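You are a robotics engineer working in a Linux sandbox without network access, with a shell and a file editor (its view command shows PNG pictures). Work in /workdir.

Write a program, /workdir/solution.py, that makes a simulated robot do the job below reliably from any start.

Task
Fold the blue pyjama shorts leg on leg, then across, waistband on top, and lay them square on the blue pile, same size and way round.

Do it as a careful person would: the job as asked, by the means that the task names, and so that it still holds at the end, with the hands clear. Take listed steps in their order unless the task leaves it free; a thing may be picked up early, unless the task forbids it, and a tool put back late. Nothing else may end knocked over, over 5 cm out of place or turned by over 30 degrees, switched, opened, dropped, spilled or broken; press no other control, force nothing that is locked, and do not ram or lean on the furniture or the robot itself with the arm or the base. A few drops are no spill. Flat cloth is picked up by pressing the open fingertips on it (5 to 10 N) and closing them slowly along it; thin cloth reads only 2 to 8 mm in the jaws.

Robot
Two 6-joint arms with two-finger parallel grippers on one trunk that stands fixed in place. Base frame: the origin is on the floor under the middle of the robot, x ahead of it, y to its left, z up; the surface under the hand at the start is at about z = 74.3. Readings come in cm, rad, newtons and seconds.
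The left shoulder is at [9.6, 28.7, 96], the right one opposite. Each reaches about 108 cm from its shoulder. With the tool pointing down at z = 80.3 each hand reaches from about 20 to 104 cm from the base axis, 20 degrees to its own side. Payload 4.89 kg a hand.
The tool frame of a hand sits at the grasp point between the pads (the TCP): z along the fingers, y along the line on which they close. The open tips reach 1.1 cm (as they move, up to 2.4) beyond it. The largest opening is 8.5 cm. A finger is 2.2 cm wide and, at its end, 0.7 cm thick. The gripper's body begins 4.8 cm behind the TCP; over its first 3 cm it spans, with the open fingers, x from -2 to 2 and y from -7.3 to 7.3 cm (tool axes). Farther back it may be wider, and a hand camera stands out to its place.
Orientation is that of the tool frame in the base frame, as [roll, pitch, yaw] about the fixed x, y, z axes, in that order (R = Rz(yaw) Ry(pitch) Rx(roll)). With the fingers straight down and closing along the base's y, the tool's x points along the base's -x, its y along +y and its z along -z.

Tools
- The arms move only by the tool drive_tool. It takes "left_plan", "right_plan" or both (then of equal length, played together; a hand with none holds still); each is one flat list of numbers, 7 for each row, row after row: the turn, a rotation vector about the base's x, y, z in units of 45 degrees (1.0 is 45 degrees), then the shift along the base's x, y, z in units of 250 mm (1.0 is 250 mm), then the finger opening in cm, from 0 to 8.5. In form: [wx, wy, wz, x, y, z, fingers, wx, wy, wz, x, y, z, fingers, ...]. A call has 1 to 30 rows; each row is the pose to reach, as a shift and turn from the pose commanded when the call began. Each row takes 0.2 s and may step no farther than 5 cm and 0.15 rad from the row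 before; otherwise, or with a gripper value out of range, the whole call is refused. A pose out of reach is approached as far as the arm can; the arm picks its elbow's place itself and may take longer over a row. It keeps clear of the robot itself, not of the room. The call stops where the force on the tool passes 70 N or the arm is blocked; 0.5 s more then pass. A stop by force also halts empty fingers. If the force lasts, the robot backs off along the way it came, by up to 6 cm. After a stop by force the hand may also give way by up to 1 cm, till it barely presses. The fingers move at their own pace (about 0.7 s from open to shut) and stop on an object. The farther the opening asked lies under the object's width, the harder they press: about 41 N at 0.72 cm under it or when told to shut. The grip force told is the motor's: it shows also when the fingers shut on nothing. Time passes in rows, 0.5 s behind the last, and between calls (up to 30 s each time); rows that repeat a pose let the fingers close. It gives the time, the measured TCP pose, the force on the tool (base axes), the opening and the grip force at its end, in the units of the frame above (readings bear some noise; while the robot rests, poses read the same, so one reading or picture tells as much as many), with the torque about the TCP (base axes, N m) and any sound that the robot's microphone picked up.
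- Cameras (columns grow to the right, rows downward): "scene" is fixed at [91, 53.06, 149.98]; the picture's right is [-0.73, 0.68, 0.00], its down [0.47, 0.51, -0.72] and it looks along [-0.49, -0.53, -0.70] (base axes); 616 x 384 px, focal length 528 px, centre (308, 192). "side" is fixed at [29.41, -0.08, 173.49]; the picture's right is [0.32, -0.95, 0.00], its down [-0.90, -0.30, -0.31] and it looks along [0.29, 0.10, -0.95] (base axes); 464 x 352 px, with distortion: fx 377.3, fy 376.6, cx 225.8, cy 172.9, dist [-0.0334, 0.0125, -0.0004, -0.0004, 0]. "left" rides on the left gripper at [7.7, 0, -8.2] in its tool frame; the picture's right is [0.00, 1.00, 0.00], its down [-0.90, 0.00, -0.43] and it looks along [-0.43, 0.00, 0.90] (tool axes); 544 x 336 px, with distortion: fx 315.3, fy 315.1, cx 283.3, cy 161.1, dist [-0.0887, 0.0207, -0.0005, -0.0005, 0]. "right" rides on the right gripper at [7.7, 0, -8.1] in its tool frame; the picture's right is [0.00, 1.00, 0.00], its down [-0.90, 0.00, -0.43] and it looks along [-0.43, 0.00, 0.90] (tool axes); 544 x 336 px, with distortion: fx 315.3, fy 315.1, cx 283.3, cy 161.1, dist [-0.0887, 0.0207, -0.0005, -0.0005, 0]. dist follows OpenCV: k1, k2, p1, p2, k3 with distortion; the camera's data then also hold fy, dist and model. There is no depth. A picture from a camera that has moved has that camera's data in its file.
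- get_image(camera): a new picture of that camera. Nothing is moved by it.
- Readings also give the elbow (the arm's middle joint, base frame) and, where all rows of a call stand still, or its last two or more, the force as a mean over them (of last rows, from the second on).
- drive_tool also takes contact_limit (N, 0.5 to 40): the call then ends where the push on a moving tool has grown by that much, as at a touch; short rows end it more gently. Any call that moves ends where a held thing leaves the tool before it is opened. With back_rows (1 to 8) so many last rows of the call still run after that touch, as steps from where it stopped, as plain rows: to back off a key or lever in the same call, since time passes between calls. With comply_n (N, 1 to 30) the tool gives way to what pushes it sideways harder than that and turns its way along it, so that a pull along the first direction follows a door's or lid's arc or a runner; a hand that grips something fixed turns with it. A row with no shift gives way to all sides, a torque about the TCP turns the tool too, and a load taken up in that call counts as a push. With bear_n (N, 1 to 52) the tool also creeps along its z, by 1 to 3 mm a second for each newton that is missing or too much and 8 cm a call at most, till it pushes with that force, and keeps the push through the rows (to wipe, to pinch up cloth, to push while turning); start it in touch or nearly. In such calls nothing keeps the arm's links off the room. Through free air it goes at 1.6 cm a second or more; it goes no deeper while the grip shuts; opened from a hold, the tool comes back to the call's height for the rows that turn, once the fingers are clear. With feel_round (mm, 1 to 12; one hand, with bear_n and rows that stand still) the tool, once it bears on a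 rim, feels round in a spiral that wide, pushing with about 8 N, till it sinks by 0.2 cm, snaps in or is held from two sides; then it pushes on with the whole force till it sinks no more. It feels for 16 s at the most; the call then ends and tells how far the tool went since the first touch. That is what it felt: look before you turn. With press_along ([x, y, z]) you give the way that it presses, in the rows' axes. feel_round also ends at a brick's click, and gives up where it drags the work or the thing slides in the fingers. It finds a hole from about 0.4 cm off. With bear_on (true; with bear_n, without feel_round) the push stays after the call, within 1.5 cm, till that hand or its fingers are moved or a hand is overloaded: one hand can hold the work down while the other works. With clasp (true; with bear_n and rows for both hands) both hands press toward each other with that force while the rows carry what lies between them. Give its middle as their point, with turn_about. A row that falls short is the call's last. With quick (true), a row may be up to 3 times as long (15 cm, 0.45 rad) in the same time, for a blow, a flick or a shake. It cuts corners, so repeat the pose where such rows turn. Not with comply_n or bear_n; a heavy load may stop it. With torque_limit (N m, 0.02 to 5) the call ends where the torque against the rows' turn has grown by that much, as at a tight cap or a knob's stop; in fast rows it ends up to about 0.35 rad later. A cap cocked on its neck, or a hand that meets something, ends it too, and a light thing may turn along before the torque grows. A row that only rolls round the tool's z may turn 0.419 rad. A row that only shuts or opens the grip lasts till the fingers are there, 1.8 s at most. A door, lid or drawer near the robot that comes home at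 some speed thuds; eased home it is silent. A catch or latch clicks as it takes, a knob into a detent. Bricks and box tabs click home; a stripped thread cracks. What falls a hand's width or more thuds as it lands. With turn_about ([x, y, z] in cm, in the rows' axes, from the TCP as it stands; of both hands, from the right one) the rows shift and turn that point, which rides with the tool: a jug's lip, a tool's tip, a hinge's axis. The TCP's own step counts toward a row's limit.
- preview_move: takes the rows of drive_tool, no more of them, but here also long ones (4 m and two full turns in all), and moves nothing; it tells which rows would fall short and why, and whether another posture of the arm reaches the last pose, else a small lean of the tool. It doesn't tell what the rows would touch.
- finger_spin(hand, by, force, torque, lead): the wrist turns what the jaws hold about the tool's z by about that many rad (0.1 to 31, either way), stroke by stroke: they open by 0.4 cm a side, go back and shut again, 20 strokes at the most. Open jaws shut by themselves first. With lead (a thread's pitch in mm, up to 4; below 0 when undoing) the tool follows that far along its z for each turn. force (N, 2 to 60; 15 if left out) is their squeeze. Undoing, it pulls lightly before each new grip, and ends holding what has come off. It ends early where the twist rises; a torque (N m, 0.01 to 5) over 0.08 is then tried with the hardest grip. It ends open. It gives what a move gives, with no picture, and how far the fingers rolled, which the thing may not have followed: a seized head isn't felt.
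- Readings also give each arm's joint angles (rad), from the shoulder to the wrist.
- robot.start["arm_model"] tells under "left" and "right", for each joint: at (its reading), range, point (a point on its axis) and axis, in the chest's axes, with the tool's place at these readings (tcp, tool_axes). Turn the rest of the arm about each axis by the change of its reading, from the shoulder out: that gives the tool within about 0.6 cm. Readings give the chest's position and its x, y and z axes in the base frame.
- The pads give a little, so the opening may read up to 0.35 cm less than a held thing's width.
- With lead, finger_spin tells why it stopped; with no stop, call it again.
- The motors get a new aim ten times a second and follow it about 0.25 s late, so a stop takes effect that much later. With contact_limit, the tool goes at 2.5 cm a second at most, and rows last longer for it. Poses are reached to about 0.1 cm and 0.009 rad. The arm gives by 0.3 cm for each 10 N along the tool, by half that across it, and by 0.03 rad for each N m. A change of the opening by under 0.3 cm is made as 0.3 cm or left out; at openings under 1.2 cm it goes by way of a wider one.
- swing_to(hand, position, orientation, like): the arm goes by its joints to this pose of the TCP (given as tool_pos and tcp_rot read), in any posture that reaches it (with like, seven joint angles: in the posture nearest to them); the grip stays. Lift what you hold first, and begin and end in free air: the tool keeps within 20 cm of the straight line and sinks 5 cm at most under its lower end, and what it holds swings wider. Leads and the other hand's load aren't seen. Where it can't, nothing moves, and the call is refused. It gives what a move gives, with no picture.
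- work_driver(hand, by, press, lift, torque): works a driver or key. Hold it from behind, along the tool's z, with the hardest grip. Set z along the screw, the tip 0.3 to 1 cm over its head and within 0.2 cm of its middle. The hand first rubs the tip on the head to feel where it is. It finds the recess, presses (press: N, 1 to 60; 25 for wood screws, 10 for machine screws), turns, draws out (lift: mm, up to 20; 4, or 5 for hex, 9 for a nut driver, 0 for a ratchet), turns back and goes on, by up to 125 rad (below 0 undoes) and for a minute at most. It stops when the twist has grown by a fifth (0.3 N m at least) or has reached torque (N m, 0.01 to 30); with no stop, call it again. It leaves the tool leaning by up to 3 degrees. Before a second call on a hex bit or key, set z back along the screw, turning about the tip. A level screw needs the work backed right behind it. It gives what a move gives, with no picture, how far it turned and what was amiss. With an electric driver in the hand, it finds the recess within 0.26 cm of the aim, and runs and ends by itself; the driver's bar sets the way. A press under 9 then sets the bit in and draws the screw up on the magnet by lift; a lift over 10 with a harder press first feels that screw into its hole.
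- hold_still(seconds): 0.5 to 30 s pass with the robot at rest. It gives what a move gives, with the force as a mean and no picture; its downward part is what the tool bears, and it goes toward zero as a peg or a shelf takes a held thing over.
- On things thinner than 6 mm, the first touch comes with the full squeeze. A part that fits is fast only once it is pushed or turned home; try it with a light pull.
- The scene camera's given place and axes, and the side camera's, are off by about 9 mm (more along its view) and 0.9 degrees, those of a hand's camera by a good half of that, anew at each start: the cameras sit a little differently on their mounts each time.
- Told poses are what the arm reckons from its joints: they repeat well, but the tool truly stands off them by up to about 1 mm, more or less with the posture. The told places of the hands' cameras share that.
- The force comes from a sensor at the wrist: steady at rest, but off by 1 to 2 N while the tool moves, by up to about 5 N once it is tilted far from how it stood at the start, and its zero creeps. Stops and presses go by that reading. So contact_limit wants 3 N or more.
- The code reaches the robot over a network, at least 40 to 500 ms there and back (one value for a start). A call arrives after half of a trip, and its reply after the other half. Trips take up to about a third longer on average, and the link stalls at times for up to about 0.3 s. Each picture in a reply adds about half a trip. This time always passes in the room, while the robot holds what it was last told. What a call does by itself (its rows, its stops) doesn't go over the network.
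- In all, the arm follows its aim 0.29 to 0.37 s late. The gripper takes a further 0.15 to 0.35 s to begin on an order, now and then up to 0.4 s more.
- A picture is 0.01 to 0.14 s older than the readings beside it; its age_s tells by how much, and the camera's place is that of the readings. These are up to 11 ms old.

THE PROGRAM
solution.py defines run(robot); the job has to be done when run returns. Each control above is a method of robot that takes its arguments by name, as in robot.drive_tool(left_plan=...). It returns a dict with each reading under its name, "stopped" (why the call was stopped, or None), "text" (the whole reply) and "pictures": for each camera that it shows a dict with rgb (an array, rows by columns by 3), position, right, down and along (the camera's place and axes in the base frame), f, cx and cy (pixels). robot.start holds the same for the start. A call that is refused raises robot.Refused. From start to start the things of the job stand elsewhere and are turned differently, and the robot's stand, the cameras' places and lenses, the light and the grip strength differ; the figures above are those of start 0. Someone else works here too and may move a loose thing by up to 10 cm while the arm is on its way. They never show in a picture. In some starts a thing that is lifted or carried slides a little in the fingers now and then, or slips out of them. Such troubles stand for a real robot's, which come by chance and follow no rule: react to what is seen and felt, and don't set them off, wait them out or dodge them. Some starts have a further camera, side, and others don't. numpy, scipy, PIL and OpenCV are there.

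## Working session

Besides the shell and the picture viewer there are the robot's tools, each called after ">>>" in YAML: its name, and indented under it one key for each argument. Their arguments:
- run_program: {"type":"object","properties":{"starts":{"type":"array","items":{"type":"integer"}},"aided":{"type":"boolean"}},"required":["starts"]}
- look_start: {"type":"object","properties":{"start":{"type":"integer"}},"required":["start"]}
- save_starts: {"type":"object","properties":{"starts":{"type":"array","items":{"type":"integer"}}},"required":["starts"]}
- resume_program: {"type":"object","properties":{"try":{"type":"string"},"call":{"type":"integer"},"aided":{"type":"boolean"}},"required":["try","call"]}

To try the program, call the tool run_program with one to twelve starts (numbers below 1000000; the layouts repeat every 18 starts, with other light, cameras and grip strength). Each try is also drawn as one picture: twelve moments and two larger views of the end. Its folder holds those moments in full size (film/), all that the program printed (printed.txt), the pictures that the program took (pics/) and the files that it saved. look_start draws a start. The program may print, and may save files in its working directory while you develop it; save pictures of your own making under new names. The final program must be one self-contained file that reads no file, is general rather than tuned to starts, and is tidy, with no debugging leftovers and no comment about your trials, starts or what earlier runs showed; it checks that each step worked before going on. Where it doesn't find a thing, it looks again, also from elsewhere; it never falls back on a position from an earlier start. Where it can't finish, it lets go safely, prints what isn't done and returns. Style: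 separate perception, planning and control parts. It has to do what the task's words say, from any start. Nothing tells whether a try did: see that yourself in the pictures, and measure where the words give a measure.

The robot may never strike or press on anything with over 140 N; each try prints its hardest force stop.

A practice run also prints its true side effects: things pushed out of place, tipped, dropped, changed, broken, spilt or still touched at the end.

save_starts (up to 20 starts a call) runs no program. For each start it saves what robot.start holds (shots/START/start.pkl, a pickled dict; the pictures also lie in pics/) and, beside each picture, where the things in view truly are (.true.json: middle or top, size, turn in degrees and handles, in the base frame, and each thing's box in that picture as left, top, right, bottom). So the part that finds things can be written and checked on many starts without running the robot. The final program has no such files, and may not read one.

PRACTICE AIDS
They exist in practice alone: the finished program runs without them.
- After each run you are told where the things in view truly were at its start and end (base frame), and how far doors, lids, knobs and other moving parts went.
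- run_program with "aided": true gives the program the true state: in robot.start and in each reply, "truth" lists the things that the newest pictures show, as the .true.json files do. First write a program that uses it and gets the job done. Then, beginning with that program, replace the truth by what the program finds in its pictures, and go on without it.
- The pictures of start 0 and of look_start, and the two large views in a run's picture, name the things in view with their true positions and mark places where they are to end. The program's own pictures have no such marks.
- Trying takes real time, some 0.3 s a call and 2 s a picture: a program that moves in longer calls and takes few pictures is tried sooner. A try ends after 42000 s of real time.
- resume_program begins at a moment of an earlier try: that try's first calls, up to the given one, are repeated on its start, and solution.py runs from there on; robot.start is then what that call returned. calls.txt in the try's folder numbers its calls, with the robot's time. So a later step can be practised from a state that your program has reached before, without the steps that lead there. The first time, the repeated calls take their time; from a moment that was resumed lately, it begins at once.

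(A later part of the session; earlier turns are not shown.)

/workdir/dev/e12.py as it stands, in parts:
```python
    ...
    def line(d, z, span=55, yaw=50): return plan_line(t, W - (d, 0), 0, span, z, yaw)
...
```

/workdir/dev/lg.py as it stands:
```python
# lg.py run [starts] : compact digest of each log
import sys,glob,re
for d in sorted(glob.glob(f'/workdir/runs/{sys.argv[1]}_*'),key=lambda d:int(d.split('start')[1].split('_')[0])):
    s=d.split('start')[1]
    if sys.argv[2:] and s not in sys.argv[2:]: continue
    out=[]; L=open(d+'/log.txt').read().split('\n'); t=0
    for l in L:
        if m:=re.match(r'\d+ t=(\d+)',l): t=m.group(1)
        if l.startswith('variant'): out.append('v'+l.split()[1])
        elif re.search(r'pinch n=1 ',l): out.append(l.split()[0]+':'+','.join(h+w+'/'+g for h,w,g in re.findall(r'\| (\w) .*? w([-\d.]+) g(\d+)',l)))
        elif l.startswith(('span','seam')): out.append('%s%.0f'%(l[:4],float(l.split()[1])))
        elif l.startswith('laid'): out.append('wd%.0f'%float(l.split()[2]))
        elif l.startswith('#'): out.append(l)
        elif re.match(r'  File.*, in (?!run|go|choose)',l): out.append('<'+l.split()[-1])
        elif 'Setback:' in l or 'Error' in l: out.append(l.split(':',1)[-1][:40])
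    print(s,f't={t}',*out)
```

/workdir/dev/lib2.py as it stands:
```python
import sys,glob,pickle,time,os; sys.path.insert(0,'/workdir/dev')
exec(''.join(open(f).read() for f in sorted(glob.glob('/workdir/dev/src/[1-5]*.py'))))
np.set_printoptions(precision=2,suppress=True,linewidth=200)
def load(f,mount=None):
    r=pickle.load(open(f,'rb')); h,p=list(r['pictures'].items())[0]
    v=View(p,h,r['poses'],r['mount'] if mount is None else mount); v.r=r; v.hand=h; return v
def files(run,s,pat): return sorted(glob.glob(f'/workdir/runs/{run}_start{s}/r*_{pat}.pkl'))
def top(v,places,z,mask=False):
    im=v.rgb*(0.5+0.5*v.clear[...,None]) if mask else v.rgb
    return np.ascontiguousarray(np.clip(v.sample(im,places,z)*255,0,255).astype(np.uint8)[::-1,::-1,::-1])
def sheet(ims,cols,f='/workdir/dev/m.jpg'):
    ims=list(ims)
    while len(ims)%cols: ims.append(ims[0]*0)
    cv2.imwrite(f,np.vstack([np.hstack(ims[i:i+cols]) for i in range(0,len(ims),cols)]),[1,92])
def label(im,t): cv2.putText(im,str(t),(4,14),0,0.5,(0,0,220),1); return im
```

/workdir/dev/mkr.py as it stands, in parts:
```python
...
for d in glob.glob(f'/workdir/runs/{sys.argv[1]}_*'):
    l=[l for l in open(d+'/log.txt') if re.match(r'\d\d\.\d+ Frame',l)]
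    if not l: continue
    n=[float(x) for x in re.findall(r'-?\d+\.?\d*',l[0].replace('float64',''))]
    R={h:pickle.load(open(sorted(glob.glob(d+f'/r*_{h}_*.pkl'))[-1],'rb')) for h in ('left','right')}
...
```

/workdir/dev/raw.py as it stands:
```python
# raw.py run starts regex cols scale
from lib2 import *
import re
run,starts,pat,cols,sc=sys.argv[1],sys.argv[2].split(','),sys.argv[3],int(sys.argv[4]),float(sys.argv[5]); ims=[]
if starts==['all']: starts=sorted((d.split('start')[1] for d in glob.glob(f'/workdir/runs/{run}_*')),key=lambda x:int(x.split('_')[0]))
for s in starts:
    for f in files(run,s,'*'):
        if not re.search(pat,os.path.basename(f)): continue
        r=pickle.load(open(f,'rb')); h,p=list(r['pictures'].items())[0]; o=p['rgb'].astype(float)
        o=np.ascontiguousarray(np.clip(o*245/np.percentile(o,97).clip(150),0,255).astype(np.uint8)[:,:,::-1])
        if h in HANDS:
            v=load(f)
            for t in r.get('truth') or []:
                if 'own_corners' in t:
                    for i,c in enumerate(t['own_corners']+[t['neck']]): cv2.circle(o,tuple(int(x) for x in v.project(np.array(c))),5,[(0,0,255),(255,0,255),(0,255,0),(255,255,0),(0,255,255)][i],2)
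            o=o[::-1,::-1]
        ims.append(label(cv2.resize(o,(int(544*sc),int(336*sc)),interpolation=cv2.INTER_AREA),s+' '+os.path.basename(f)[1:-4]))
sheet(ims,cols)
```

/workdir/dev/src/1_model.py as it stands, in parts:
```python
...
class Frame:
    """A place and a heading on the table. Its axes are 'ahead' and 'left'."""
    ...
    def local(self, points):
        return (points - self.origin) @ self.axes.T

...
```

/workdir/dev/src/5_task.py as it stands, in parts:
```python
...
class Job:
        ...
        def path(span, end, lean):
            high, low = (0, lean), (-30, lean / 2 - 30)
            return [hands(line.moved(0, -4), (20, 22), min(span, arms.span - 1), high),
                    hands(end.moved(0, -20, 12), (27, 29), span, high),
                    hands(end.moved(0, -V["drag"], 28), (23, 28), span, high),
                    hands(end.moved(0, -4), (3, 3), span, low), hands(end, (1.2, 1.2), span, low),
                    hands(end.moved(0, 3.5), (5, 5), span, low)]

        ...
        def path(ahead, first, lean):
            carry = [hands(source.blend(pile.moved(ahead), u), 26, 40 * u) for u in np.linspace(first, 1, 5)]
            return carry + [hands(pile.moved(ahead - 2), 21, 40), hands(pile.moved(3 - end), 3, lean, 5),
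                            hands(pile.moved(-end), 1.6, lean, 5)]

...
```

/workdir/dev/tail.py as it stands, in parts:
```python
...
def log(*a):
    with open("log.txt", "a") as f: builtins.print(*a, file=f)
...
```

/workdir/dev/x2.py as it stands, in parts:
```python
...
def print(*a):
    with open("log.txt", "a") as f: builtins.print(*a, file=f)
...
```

```bash
cd /workdir/dev; python lg.py 028; python raw.py 028 4 'join|halve|cross|end' 3 1.0; grep -A100 'halve' ../runs/028_start4/log.txt | cut -c1-200
```

```text
4 t=238 # open 1390 [-6.97 -1.46] # [([-31.0, 15.0], -21), ([-32.0, -17.0], 37)] # joined 1114 [-31.28  -0.  ] [-32.11   0.  ] 28:l0.6/33,r0.39/94 # ahead (0, 2, 60) span36 # halved 1131 [-46.17 -31.22] [1.71 1.05] 47:l0.6/58,r0.47/94 # ahead [ 7.87 -3.3 ]
21 t=168 halve:halve/move n=13 | l [82.28 16.35 87.54] F[0.7 0.1 0. ] w8.53 g0.0 | r [59.1  20.48 87.82] F[-0.2 -0.2 -0.6] w8.53 g0.0 
22 t=170 halve:halve/pinch/press/move n=4 | l [82.29 16.31 77.36] F[ 0.8 -0.1  0. ] w8.53 g0.1 | r [59.1  20.64 77.73] F[0.  0.1 0. ] w8.53 g0.0 
23 t=172 halve:halve/pinch/press/move n=3 | l [82.21 16.4  75.47] F[ 0.4 -0.5  0.4] w8.53 g0.6 | r [59.07 20.64 75.82] F[-0.2 -0.3  0.5] w8.53 g0.6 
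24 t=173 halve:halve/pinch/press/move n=1 | l [82.24 16.39 75.38] F[-0.9 -0.3  6.6] w8.53 g2.3 | r [59.1  20.65 75.62] F[ 0.3 -1.   3.8] w8.53 g0.5 
25 t=174 halve:halve/pinch/press/move n=1 | l [82.24 16.37 75.36] F[-1.7  0.1  9.1] w8.55 g3.6 | r [59.12 20.68 75.58] F[-0.2 -1.8  8.3] w8.55 g1.5 
26 t=174 halve:halve/pinch/press/move n=1 | r [59.1  20.71 75.56] F[-0.9 -2.  11.1] w8.55 g2.9 
27 t=177 halve:halve/pinch n=6 | l [82.24 16.35 76.73] F[ 0.  -0.1  6.6] w1.51 g1.1 | r [58.61 20.74 76.69] F[-0.5 -0.2  4.7] w3.41 g1.1 
28 t=183 halve:halve/pinch n=1 | l [82.25 16.34 76.75] F[-0.3 -0.4  6. ] w0.6 g33.4 | r [58.62 20.8  76.81] F[0.3 0.  4.9] w0.39 g94.8 
# ahead (0, 2, 60)
31 t=190 halve:halve/move n=23 | l [ 87.63 -16.04  98.8 ] F[-0.1 -0.1 -1.8] w0.6 g31.9 | r [ 55.44 -29.7  102.96] F[ 3.8 -1.  -1.9] w0.39 g94.5 
32 t=191 halve:halve/tighten/tighten/feel n=7 | l [ 88.19 -15.88  98.77] F[-0.8 -0.2 -1.5] w0.6 g32.4 | r [ 54.82 -29.86 102.96] F[ 4.6 -0.9 -1.7] w0.39 g94.3 STOP stopped in row 4 (left hand): the fo
33 t=193 halve:halve/tighten/tighten/move n=1 | l [ 87.73 -16.02  98.79] F[ 0.1  0.1 -1.9] w0.6 g32.0 | r [ 55.28 -29.65 102.92] F[ 3.7 -1.  -2.1] w0.39 g94.6 
span 36.20510843331453
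35 t=197 halve:halve/move n=17 | l [96.32 12.89 77.33] F[-0.8 -1.4 -0.1] w0.6 g32.3 | r [60.94 18.29 77.85] F[ 0.9 -1.8  1.9] w0.39 g94.2 
36 t=199 halve:halve/release/move n=1 | l [96.31 12.88 77.31] F[-0.7 -0.4 -0.2] w2.99 g0.4 | r [60.93 18.28 77.72] F[ 0.2 -0.3  0.3] w2.99 g0.1 
37 t=202 halve:halve/release/move n=8 | l [96.5  14.82 86.56] F[ 0.5  0.2 -0.3] w2.99 g0.1 | r [61.06 20.8  86.68] F[ 1.  -0.8 -0.5] w2.99 g0.1 
38 t=206 halve:halve/see/travel/move n=12 | l [ 61.19  10.03 119.5 ] F[ 1.1 -0.4 -0.4] w8.53 g0.1 | r [ 72.84 -27.26 100.25] F[ 0.1  0.  -0.5] w8.48 g0.0 
# halved 1131 [-46.17 -31.22] [1.71 1.05]
cross {'left': np.float64(-3.3134000972638398), 'right': np.float64(-26.114325562428064)} {'left': array([  78.02,   17.43,   74.56, -108.46,   -0.  ,   -0.  ,    8.5 ]), 'right': array([70.8 , -4.2 ,
40 t=210 cross:fold_on_pile/move n=14 | l [78.04 17.38 87.65] F[ 0.6 -0.3  0.4] w8.53 g0.0 | r [70.75 -4.3  87.64] F[ 0.3 -0.7  0.5] w8.48 g0.0 
41 t=212 cross:fold_on_pile/pinch/press/move n=4 | l [78.03 17.45 77.63] F[ 0.4 -0.3 -0.1] w8.53 g0.1 | r [70.83 -4.18 77.62] F[ 0.2 -0.1 -0.1] w8.48 g0.0 
42 t=214 cross:fold_on_pile/pinch/press/move n=3 | l [78.02 17.43 75.7 ] F[ 0.1 -0.1  2.7] w8.53 g0.4 | r [70.82 -4.21 75.72] F[ 0.8 -0.2  0.8] w8.48 g0.1 
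43 t=214 cross:fold_on_pile/pinch/press/move n=1 | l [78.07 17.46 75.55] F[0.9 0.  5.4] w8.55 g2.0 | r [70.83 -4.18 75.47] F[-0.2 -0.7  6.1] w8.53 g2.2 
44 t=216 cross:fold_on_pile/pinch/press/move n=1 | l [78.09 17.43 75.44] F[1.1 0.3 9.1] w8.61 g3.5 | r [70.81 -4.18 75.41] F[-1.6 -0.6 12.2] w8.55 g6.1 
45 t=216 cross:fold_on_pile/pinch/press/move n=1 | l [78.09 17.42 75.42] F[ 0.8  0.6 11.3] w8.61 g4.9 
46 t=219 cross:fold_on_pile/pinch n=6 | l [78.12 17.35 76.87] F[ 2.7 -0.7  7.5] w1.64 g5.4 | r [70.82 -4.22 76.84] F[-0.7  0.7  5.3] w1.56 g3.3 
47 t=221 cross:fold_on_pile/pinch n=1 | l [78.08 17.36 76.92] F[ 0.6 -1.   9.2] w0.6 g58.0 | r [70.89 -4.22 76.99] F[ 1.6 -0.3  8.4] w0.47 g94.1 
50 t=227 cross:fold_on_pile/move n=26 | l [ 96.92 -12.23 103.61] F[ 2.7 -2.8 -1.6] w0.52 g94.6 | r [103.8  -35.39 104.56] F[ 0.   2.4 -1.5] w0.44 g94.6 
# ahead [ 7.87 -3.3 ]
52 t=231 cross:fold_on_pile/move n=15 | l [ 67.1  -21.35  80.72] F[2.7 0.7 0.7] w0.52 g94.5 | r [ 73.34 -43.79  80.64] F[ 2.4 -0.5  0.9] w0.44 g95.1 
54 t=233 cross:fold_on_pile/release/move n=1 | l [ 67.1  -21.38  80.62] F[ 1.6  0.2 -0.2] w2.52 g0.3 | r [ 73.34 -43.78  80.64] F[ 1.8 -1.  -0.7] w2.44 g0.1 
55 t=235 cross:fold_on_pile/release/move n=7 | l [ 65.09 -21.49  89.97] F[ 0.3  0.3 -0.4] w2.52 g0.5 | r [ 71.05 -44.01  89.99] F[ 0.2 -0.3 -0.5] w2.44 g0.2 
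56 t=238 end:travel/move n=11 | l [ 69.58  23.77 100.26] F[ 0.4  0.  -0.4] w8.53 g0.1 | r [ 81.62 -25.42 103.74] F[-1.4  0.   0.3] w8.48 g0.1 
real 961.685314655304
```

View /workdir/dev/m.jpg

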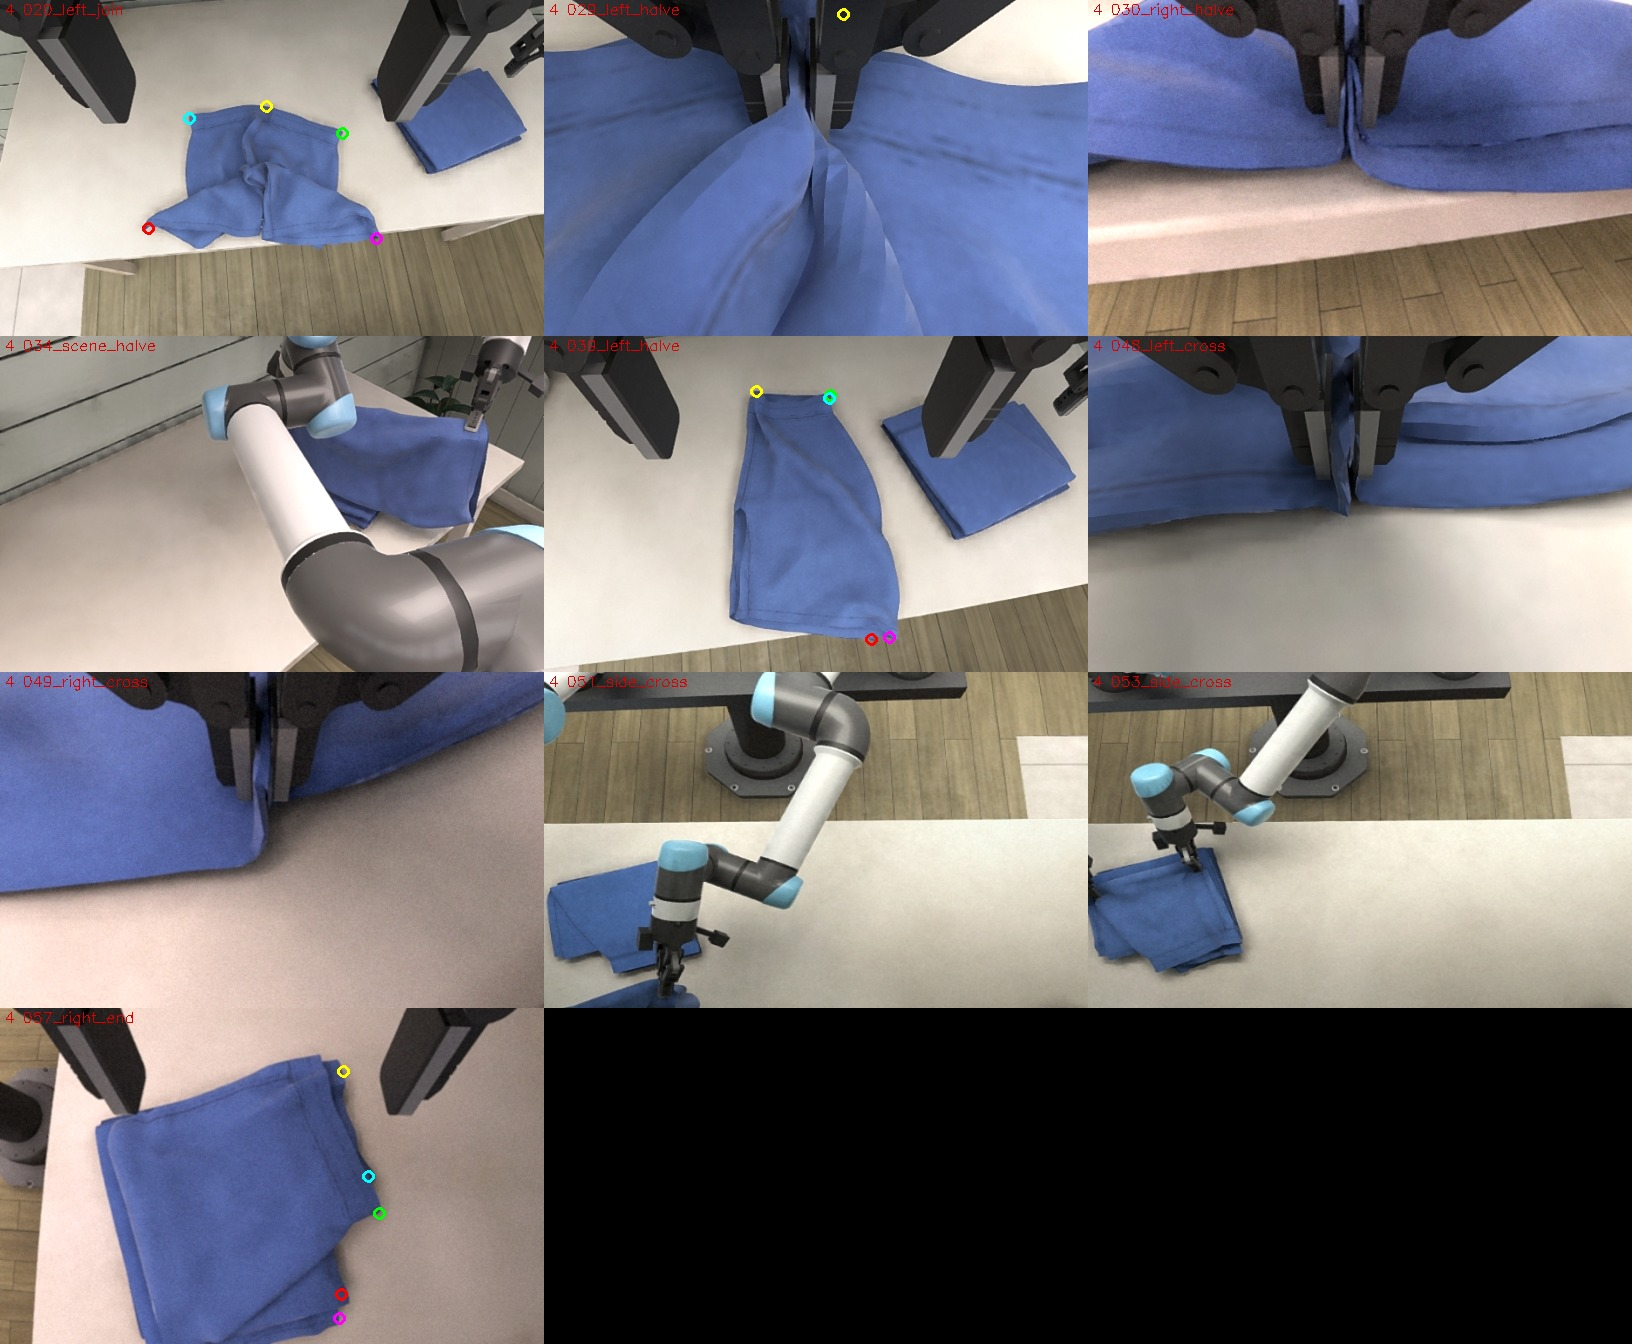

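```bash
cd /workdir/dev; python ort.py 028 4 '039,057' 2 0.08 '(28,24)'
```

```text
(no output)
```

View /workdir/dev/m.jpg

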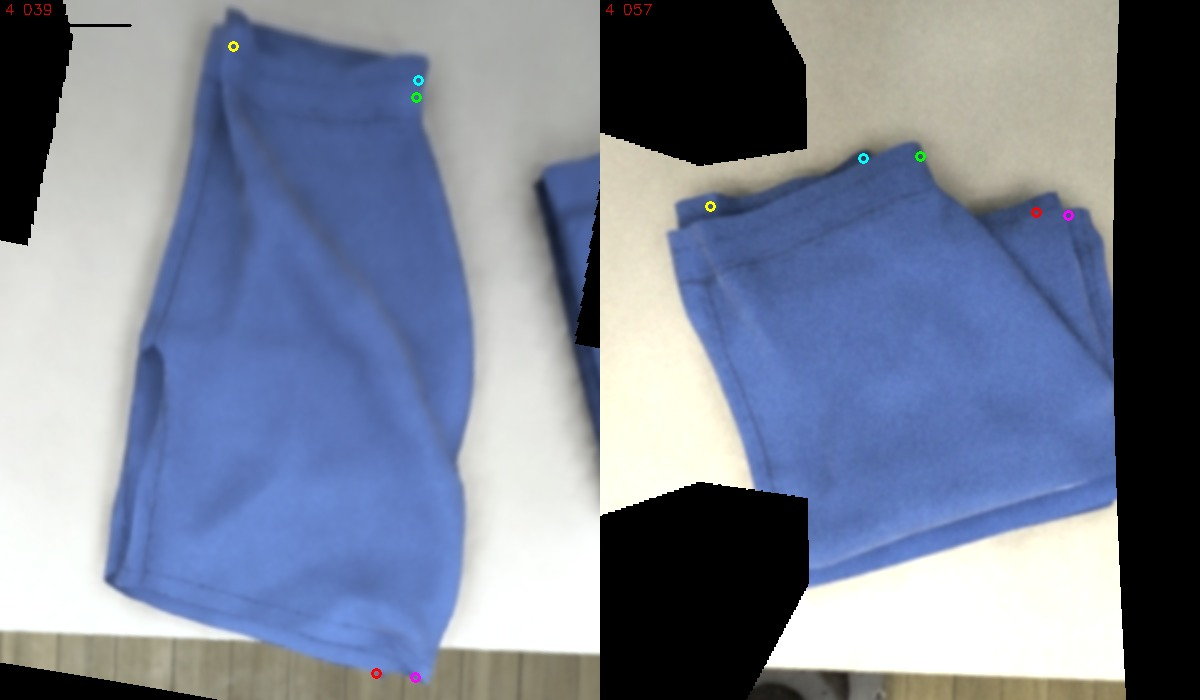

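View /workdir/runs/028_start4/film.png

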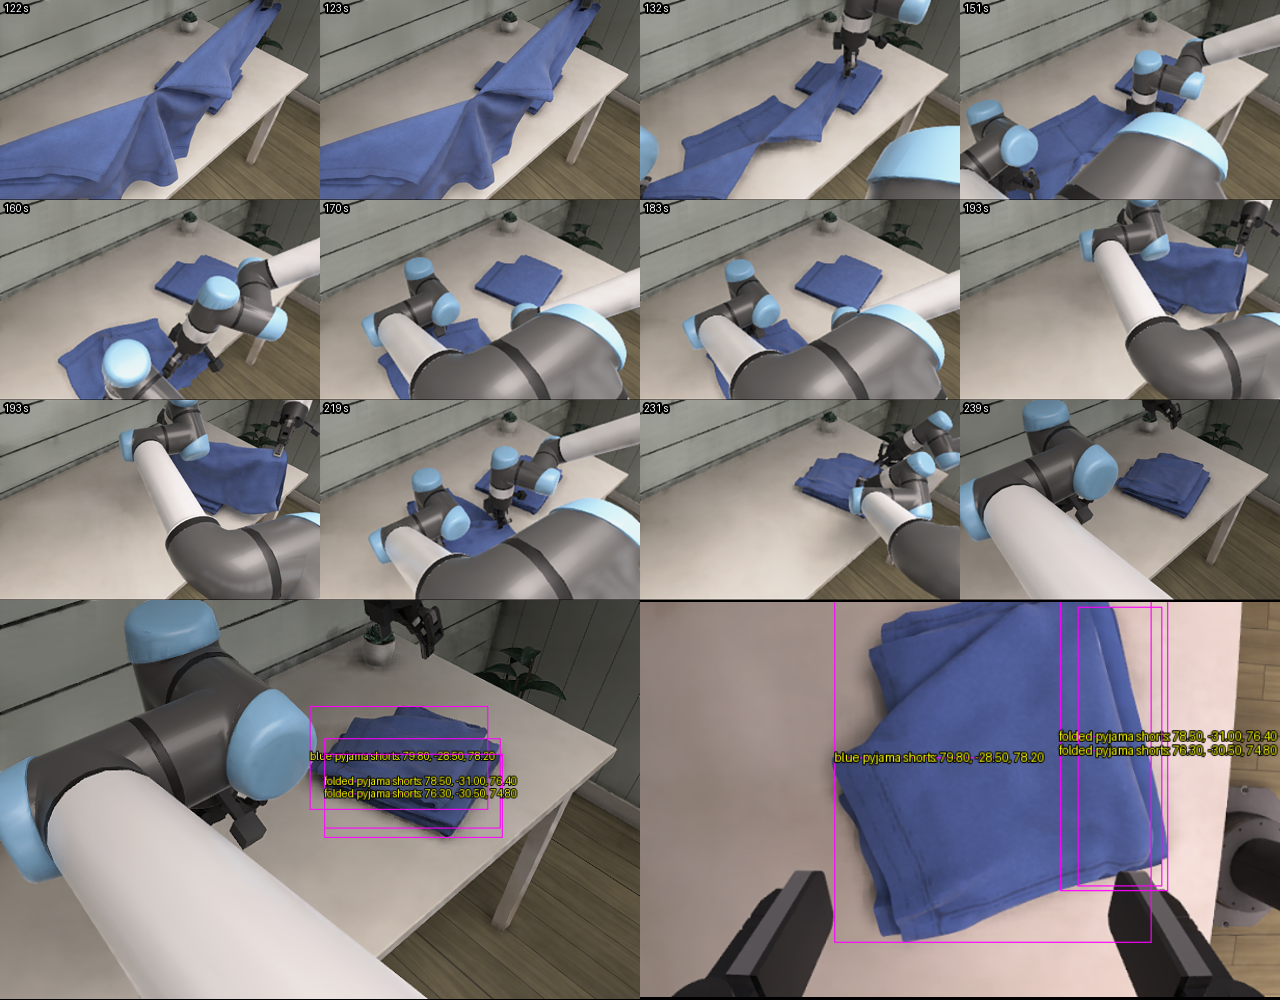

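```bash
cd /workdir/dev; cat > x.py <<'E'
from lib2 import *
import re,json
for f in files('028',4,'*'):
    r=pickle.load(open(f,'rb'))
    print(os.path.basename(f),[(t['centre'],t.get('turn',t.get('turned'))) for t in r.get('truth') or [] if 'folded' in str(t.get('name',t))])
print(r['truth'])
for d in sorted(glob.glob('/workdir/runs/025_*')):
    s=d.split('start')[1]
    l=[l for l in open(d+'/log.txt') if re.match(r'\d\d\.\d+ Frame',l)]
    n=[float(x) for x in re.findall(r'-?\d+\.?\d*',l[0].replace('float64',''))]; P=Frame(np.array(n[8:10]),n[10])
    T={}
    for f in files('025',s,'*survey'):
        for t in pickle.load(open(f,'rb'))['truth']:
            if 'folded' in str(t): T[t['centre'][2]]=t
    print(s,[(P.local(np.array(T[z]['centre'][:2])).round(1).tolist(),[round(v+90-P.heading,1) for k,v in T[z].items() if 'turn' in k or 'yaw' in k]) for z in sorted(T)[::-1]])
E
python x.py
```

```text
r009_left_open.pkl [([81.9, -30.1, 76.4], None), ([79.8, -29.6, 74.8], None)]
r011_left_open.pkl [([81.9, -30.1, 76.4], None), ([79.8, -29.6, 74.8], None)]
r020_left_join.pkl [([81.9, -30.1, 76.4], None), ([79.8, -29.6, 74.8], None)]
r029_left_halve.pkl []
r030_right_halve.pkl []
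r034_scene_halve.pkl [([81.9, -30.1, 76.4], None), ([79.8, -29.6, 74.8], None)]
r039_left_halve.pkl [([81.9, -30.1, 76.4], None), ([79.8, -29.6, 74.8], None)]
r048_left_cross.pkl [([79.8, -29.6, 74.8], None), ([81.9, -30.1, 76.4], None)]
r049_right_cross.pkl [([79.8, -29.6, 74.8], None), ([81.9, -30.1, 76.4], None)]
r051_side_cross.pkl [([81.9, -30.1, 76.4], None), ([79.8, -29.6, 74.8], None)]
r053_side_cross.pkl [([76.3, -30.5, 74.8], None), ([78.5, -31.0, 76.4], None)]
r057_right_end.pkl [([78.5, -31.0, 76.4], None), ([76.3, -30.5, 74.8], None)]
[{'name': 'blue pyjama shorts', 'centre': [79.8, -28.5, 78.2], 'corners': [[74.0, -46.9, 78.1], [90.5, -43.1, 76.4], [91.0, -11.6, 77.0], [65.4, -20.1, 78.6]], 'top_z': 80.8, 'own_corners': [[90.8, -39.4, 77.2], [90.6, -42.0, 77.4], [95.3, -30.1, 77.3], [95.1, -25.6, 74.5]], 'lies_open': 0.31, 'neck': [91.3, -13.3, 77.7]}, {'name': 'folded pyjama shorts', 'centre': [78.5, -31.0, 76.4], 'size': [31.7, 27.8, 1.6], 'yaw': -73.0, 'tilt': 0, 'foot_top_z': [75.6, 77.2]}, {'name': 'folded pyjama shorts', 'centre': [76.3, -30.5, 74.8], 'size': [31.7, 27.8, 1.6], 'yaw': -76.0, 'tilt': 0, 'foot_top_z': [73.7, 75.8]}]
0 [([-13.5, -15.4], [-0.2]), ([-15.2, -14.6], [-2.2])]
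1 [([-13.5, -15.5], [-0.0]), ([-14.8, -14.1], [-3.0])]
12 [([-13.4, -15.5], [0.9]), ([-15.3, -15.8], [-2.1])]
13 [([-13.5, -15.4], [0.1]), ([-15.2, -15.1], [-2.9])]
14 [([-13.4, -15.4], [0.1]), ([-15.6, -13.7], [-2.9])]
15 [([-13.5, -15.4], [0.3]), ([-15.3, -14.6], [-1.7])]
16 [([-13.5, -15.5], [-0.2]), ([-15.0, -14.6], [-2.2])]
17 [([-13.4, -15.5], [0.4]), ([-15.4, -15.3], [-2.6])]
2 [([-13.3, -15.4], [-0.4]), ([-14.8, -14.8], [-2.4])]
4 [([-13.3, -15.5], [0.4]), ([-15.2, -14.4], [-2.6])]
6 [([-13.5, -15.5], [0.2]), ([-15.4, -14.7], [-2.8])]
7 [([-13.3, -15.5], [0.2]), ([-15.4, -15.4], [-2.8])]
```

```bash
cd /workdir/dev; cat > chain.py <<'E'
import numpy as np, cv2
def sim(rows, L, drag=1.0, w0=12, c=1.7):
    """rows: (x,h) each .2 s ; returns snapshots"""
    n=int(round(L/1.5))+1; ds=L/(n-1); rows=np.array(rows,float); dt=5e-4; g=981
    p=np.c_[np.full(n,rows[0,0])+0.01*np.arange(n),rows[0,1]-ds*np.arange(n)]; v=p*0; H=rows[0].copy(); Hv=H*0; T=np.arange(len(rows))*.2; out=[]
    EI=g*c**3/ds**4; w=np.r_[0,np.ones(n-1)]
    for k in range(int((T[-1]+.8)/dt)):
        t=np.floor(k*dt*10+1)/10; aim=np.array([np.interp(t,T,rows[:,i]) for i in (0,1)]); Hv+=dt*(w0*w0*(aim-H)-2*w0*Hv); H=H+dt*Hv
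        b=p[:-2]-2*p[1:-1]+p[2:]; a=np.zeros_like(p); a[:-2]-=EI*b; a[1:-1]+=2*EI*b; a[2:]-=EI*b; a[:,1]-=g
        bv=v[:-2]-2*v[1:-1]+v[2:]; a[:-2]-=5*bv; a[1:-1]+=10*bv; a[2:]-=5*bv
        v=v+dt*(a-drag*v); q=p+dt*v; q[0]=H
        for it in range(2):
            d=q[1:]-q[:-1]; l=np.linalg.norm(d,axis=1); u=d/l[:,None]; A=np.diag(w[1:]+w[:-1]); o=-(u[1:]*u[:-1]).sum(1); A+=np.diag(o,1)+np.diag(o,-1)
            lam=np.linalg.solve(A,l-ds)[:,None]*u; q[:-1]+=w[:-1,None]*lam; q[1:]-=lam
            pen=np.maximum(0,-q[:,1]); q[:,1]+=pen; dx=q[:,0]-p[:,0]; q[:,0]-=np.clip(dx,-.8*pen,.8*pen)
        v=(q-p)/dt; p=q
        if k%200==0: out.append(p.copy())
    return out+[p]
def draw(out,name):
    im=np.full((200,330,3),255,np.uint8); f=lambda p:np.int32(np.c_[(p[:,0]+45)*5,185-p[:,1]*5])
    cv2.line(im,(90,186),(225,186),(0,150,0),2)
    for i,p in enumerate(out): cv2.polylines(im,[f(p)],0,(255-255*i//len(out),0,255*i//len(out)),1+(i==len(out)-1),cv2.LINE_AA)
    cv2.putText(im,f'{name} tip {out[-1][-1,0]:.1f}',(4,14),0,.45,(0,0,0),1); return im
if __name__=='__main__':
    end=[(-24,3),(-24,1.6)]
    P={'A':[(-30,27),(-20,27),(-10,26),(-14,15),(-22,5)]+end,
       'B':[(-34,27),(-22,27),(-10,26),(-10,18),(-19,8)]+end,
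       'C':[(-24,27),(-10,26),(-10,20),(-18,9)]+end,
       'D':[(-2,25),(-12,18),(-21,8)]+end,
       'E':[(-14,26),(-4,25),(-8,20),(-18,9)]+end}
    cv2.imwrite('m.jpg',np.vstack([np.hstack([draw(sim(r,L,d),f'{k} L{L} d{d}') for d in (.5,3) for L in (24,19)]) for k,r in P.items()]))
E
time python chain.py; cat dry.py why.py
```

```text
# kinematic dry run: fake robot + fake perception, on measured layouts
from lib2 import *
import builtins,inspect; builtins.log=lambda *a: None
LAY={0:((27.1,-6.3),-3.5,(93.8,65.6),(71.8,-14.6),-14.5),1:((28.7,-10.8),-3,(94.9,60.4),(77.8,-22),-22.4),2:((24.9,-23.9),1,(85.5,54.8),(68.3,-22),12),4:((53.3,-10.5),-2,(116.3,65.6),(90.6,-11.6),15.4),6:((43.6,-28),-2,(106.6,46.3),(84.3,-29.3),12.8),7:((25.6,-11.6),-5.5,(95.4,61.5),(60.6,-16.2),-8.3),12:((51.9,-18),5,(105.3,60.3),(93,-14.7),5.2),13:((23.5,-16.4),-0.5,(86,62.6),(60.4,-16.8),7),14:((30.7,-21.3),6,(84.3,59.1),(67.7,-17.5),29.7),15:((37.1,-20.9),1.5,(97,61.3),(73.4,-19.6),15.7),16:((40.2,13.9),-2.5,(104.3,86),(87.6,5.8),-13.8),17:((49.7,-20.2),-5.5,(117.7,53),(95.7,-26.9),-8.4)}
class FA(Arms):
    def __init__(s): s.P={'left':pose((55,30),105,0,gap=8.5),'right':pose((55,-30),105,0,gap=8.5)}; s.holding=set(); s.t=0; s.taut=0; s.robot=s; s.gap={}
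    def get_image(s,**k): pass
    def drive_tool(s,**k):
        for h in k: s.P[h[:-5]][GAP]=0
    poses=property(lambda s:{h:p.copy() for h,p in s.P.items()})
    def _drive(s,rows,**k):
        n=len(next(iter(rows.values()))); m=s.T.margin(s.P,[{h:r[i] for h,r in rows.items()} for i in range(n)])
        if m<-.3: print("  MARGIN",round(m,1),s.tag,[f.function for f in inspect.stack(0)[1:4]],n)
        for h,r in rows.items():
            t,a=tool_frame(np.vstack([s.P[h],r])); assert distance(t[1:],t[:-1]).max()<5 and Rotation.from_matrix(a[1:]@a[:-1].transpose(0,2,1)).magnitude().max()<.15
            s.P[h]=pose_of_tool(h,*tool_frame(r[-1]),r[-1,GAP])
        s.t+=len(r)*.2+.7
    def thickness(s,h): return .4
    def look(s,h): s.t+=.4
    def push(s,h): return max(0,(74.3-s.P[h][Z])/.03)
    def feel(s,m):
        for h in m: s.P[h][Z]=74.3
    def tighten(s,longest,slack):
        l,r=s.P.values(); w=unit(l[XY]-r[XY]); d=min(longest,s.taut.pop(0))-s.span
        s.move({h:shifted(p,SIDE[h]*w*d/2) for h,p in s.P.items()},step=.5)
def setup(n):
    o,hd,pl,pc,yaw=LAY[n]; j=Job.__new__(Job); j.arms=FA(); j.pile=Frame(np.array(pc),yaw); f=Frame(np.array(o),hd)
    j.table=Table(74,f,71,pickle.load(open('lay.pkl','rb'))[n][1]); j.Q=[]; j.arms.T=j.table
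    j.near=f.moved(np.clip(37-f.origin[0],3,12),34)
    while distance(j.near.world((2,18)),ARM_BASE["right"][XY])>96 and f.local(j.near.origin)[1]>22.5: j.near=j.near.moved(0,-1)
    class P:
        whole=True
        def corner(s,outward,near=None): return Corner(near if near is not None else j.near.world(j.Q.pop(0)),wrap(outward+180),90)
    j.S=[]; j.shorts_in=lambda *a:(j.S.pop(0) or P)() if j.S else P()
    return j,f
def patch(fr,poly,mirror=True):
    poly=np.array(poly,float)
    if mirror: poly=np.vstack([poly,poly[::-1]*(1,-1)])
    G=grid((-60,-40),(5,40),.2); m=np.zeros(G.shape[:2],np.uint8); cv2.fillPoly(m,[np.int32((poly+(60,40))[:,::-1]/.2)],1)
    return Patch(fr.world(G[m>0]),fr.world(trace(poly)),True)
TENT=[(0,19),(-4,19),(-17,31),(-35,14),(-21,0)]
LAYS = [("A", ((31, 23, 4, 50, 0), (31, 19, 4, 50, 0), (22, 13, 4, 50, 0), (19, 5, 4, 50, 0), (23, 2, 8, 50, 0))),
        ("B", ((31, 21, 1.5, 50, 0), (32, 15, 1.5, 50, 0), (23, 10, 1.5, 50, 0), (20, 5, 3, 50, 0), (23, 2, 8, 50, 0))),
        ("C", ((31, 21, 1.5, 95, -20), (32, 15, 1.5, 95, -20), (23, 10, 1.5, 95, -20), (20, 5, 3, 95, -20), (23, 2, 8, 80, -20))),
        ("D", ((33, 21, 1.5, 80, 0), (33, 17, 1.5, 80, 0), (17, 9, 1.5, 80, 0), (17, 5, 3, 80, 0), (23, 2, 8, 70, 0)))]
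if __name__=='__main__':
  for n in (map(int,sys.argv[1:]) if sys.argv[1:] else LAY):
    builtins.V=dict(lays=LAYS,drag=38,bear=0,waist=(5,7,10),skew=6,cross=(1.5,8.5,14))
    j,f=setup(n); a=j.arms; out=[]; builtins.log=lambda *x: out.append(x[1]) if x[0]=='# ahead' else None
    try:
        t0=time.time(); st=place_open_lay(j.table,j.pile); out+=[f.local(st.world((-57,0))),round(st.heading-f.heading),round(time.time()-t0,1)]
        a.tag='lowest'; j.Q=[(16,-3)]; j.take_heap(Patch(f.world([[20,24]]),None,True)); j.take_lowest()
        a.tag='open'; a.taut=[42,64,38]; j.Q=[(3,8)]; w=st.moved(-8); j.S=[None,None,lambda:patch(w,TENT)]; r=j.lay_open()
        e=max(-47,1-f.local(w.origin)[0])
        a.tag='join'; j.S=[lambda:patch(w,[(0,19),(-4,19),(-25,27),(e,25),(e,0)])]; r=j.join_legs(*r)
        a.tag='halve'; j.S=[lambda:patch(w.moved(47+e),[(0,0),(0,-18),(-4,-18),(-27,-24),(-47,-24.7),(-47,0)],False)]; r=j.halve(*r)
        a.tag='cross'; j.fold_on_pile(*r); a.tag='letgo'; j.let_go(); print(n,'ok',round(a.t),*out)
    except Setback as e:
        import traceback; print(n,a.tag,e,*out,[t.line[:60] for t in traceback.extract_tb(e.__traceback__)][1:3])
import dry
from dry import *
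import lib2
N=sum([[n]*k for n,k in (('upper',9),('elbow',4),('fore',9),('w1',4),('w2',4),('tool',5),('knuck',4),('cam',2))],[])
old=Table.choose
def choose(s,start,options):
    options=list(options)
    try: return old(s,start,options)
    except Setback:
        moves=max(options,key=lambda m:s.margin(start,m))
        rows=interpolate(start,[{**start,**moves[0]},*moves[1:]],6); l,r=[Posture(h,rows[h]) for h in HANDS]
        ap=distance(l.balls[:,:,None],r.balls[:,None])-l.radii[:,None]-r.radii; i,a,b=np.unravel_index(ap.argmin(),ap.shape)
        print('   margin',round(s.margin(start,moves),1),'apart',ap.min((1,2)).round(),N[a],N[b],'stretch',l.stretch.max().round(1),r.stretch.max().round(1),'roll',abs(l.roll).max().round(),abs(r.roll).max().round(),'low',[round((x.balls[...,2]-x.radii).min()-s.z,1) for x in (l,r)]); print('     ',*moves[-1].values())
        raise
Table.choose=choose
exec(open('dry.py').read().split("if __name__=='__main__':")[1].replace('\n  ','\n'))
real	0m5.990s
user	0m6.050s
sys	0m0.024s
```

View /workdir/dev/m.jpg

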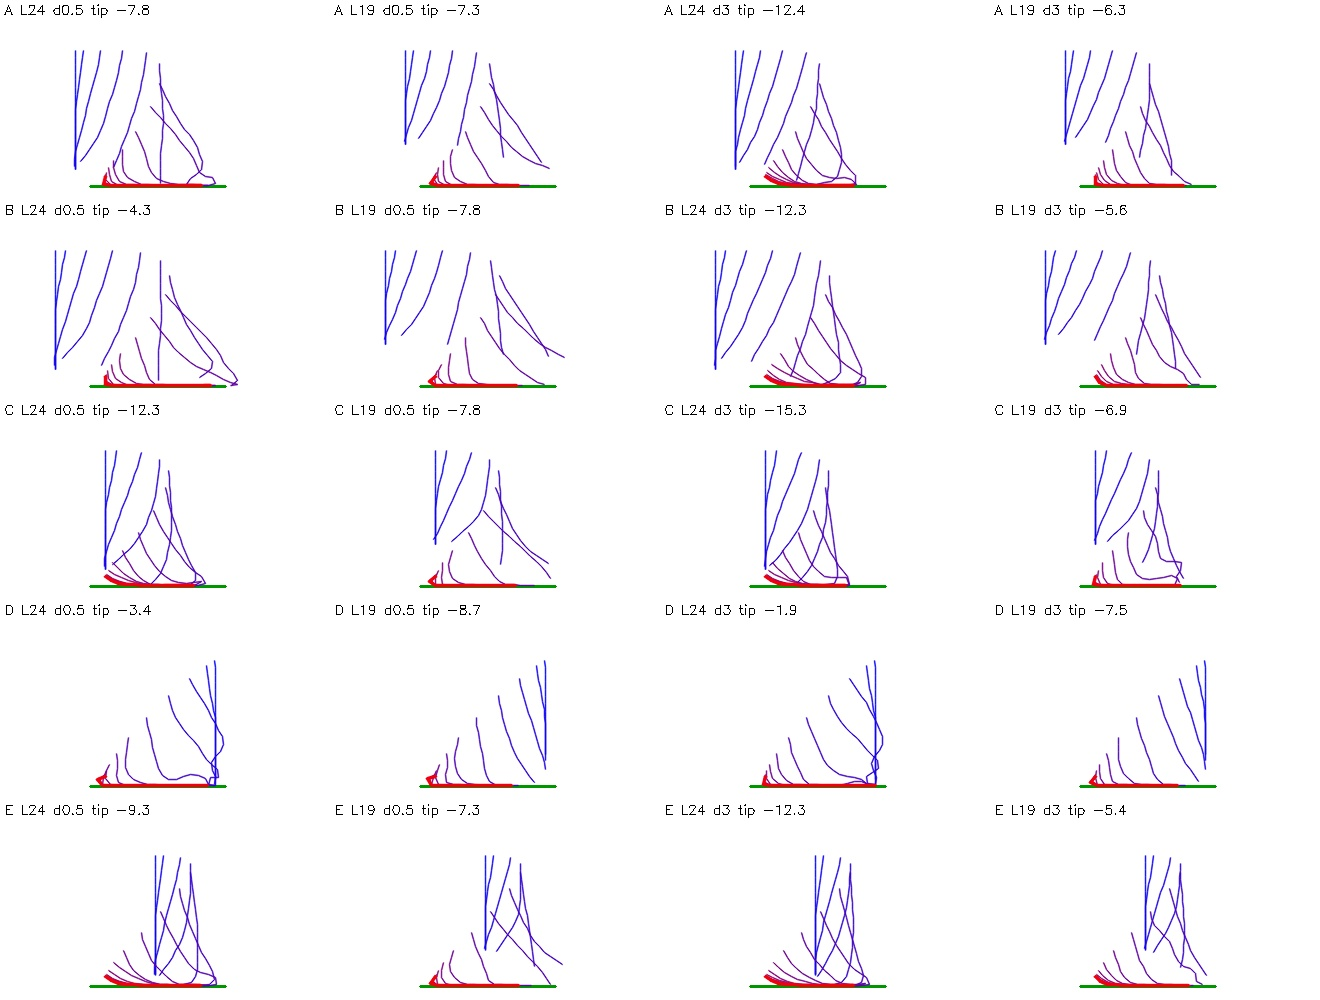

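```bash
cd /workdir/dev; cat > x.py <<'E'
import os; os.environ['OMP_NUM_THREADS']='1'
from chain import *
from itertools import product
from multiprocessing import Pool
def ev(r):
    e=[]
    for L,d,w in ((24,3,10),(24,.5,16),(19,.5,16),(19,3,10)):
        e.append(round(sim(r,L,d,w)[-1][-1,0]-(L-24),1))
        if e[-1]<-4.5: return -99,r,e
    return min(e),r,e
C=[[(-10-a,h),(-10-a/2,h),(-10,h),(-10-b,h-c),(-10-b-d,h-c-11),(-22,7),(-23,4),(-24,2)] for a,h,b,c,d in product((16,24,28),(27,30,33),(0,4,8),(0,4,8),(0,4))]
with Pool(2) as p: R=p.map(ev,C)
for x in sorted(R,key=lambda x:-x[0])[:14]: print(x[0],x[1][:5],[float(v) for v in x[2]])
print(sum(x[0]>-3 for x in R),len(R))
E
time python x.py
```

```text
-0.9 [(-34, 27), (-22.0, 27), (-10, 27), (-10, 23), (-10, 12)] [-0.9, -0.5, -0.5, -0.4]
-0.9 [(-38, 30), (-24.0, 30), (-10, 30), (-10, 22), (-10, 11)] [-0.4, -0.9, -0.7, -0.6]
-1.2 [(-34, 30), (-22.0, 30), (-10, 30), (-10, 22), (-10, 11)] [-0.4, -1.2, -0.6, -0.4]
-1.7 [(-34, 30), (-22.0, 30), (-10, 30), (-10, 22), (-14, 11)] [-0.9, -0.4, -1.7, -1.4]
-2.7 [(-38, 27), (-24.0, 27), (-10, 27), (-14, 23), (-14, 12)] [-2.5, -0.5, -1.6, -2.7]
-3.0 [(-38, 27), (-24.0, 27), (-10, 27), (-10, 23), (-14, 12)] [-0.6, -1.6, -3.0, -2.0]
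-3.1 [(-38, 30), (-24.0, 30), (-10, 30), (-10, 26), (-10, 15)] [-2.0, -1.7, -2.5, -3.1]
-3.4 [(-38, 27), (-24.0, 27), (-10, 27), (-10, 23), (-10, 12)] [-3.4, -0.4, -0.5, -0.9]
-3.4 [(-38, 30), (-24.0, 30), (-10, 30), (-10, 22), (-14, 11)] [-3.4, -0.5, -1.7, -1.3]
-3.5 [(-34, 27), (-22.0, 27), (-10, 27), (-10, 23), (-14, 12)] [-3.5, -1.4, -2.9, -2.0]
-4.2 [(-38, 33), (-24.0, 33), (-10, 33), (-10, 25), (-10, 14)] [-4.2, -0.7, -1.8, -2.7]
-4.4 [(-26, 27), (-18.0, 27), (-10, 27), (-10, 23), (-14, 12)] [-4.4, -2.1, -2.5, -2.2]
-4.5 [(-38, 27), (-24.0, 27), (-10, 27), (-10, 27), (-10, 16)] [-1.7, -2.6, -3.6, -4.5]
-4.5 [(-38, 30), (-24.0, 30), (-10, 30), (-14, 22), (-18, 11)] [-3.8, -2.5, -4.5, -4.5]
5 162
real	0m46.899s
user	1m31.436s
sys	0m0.022s
```

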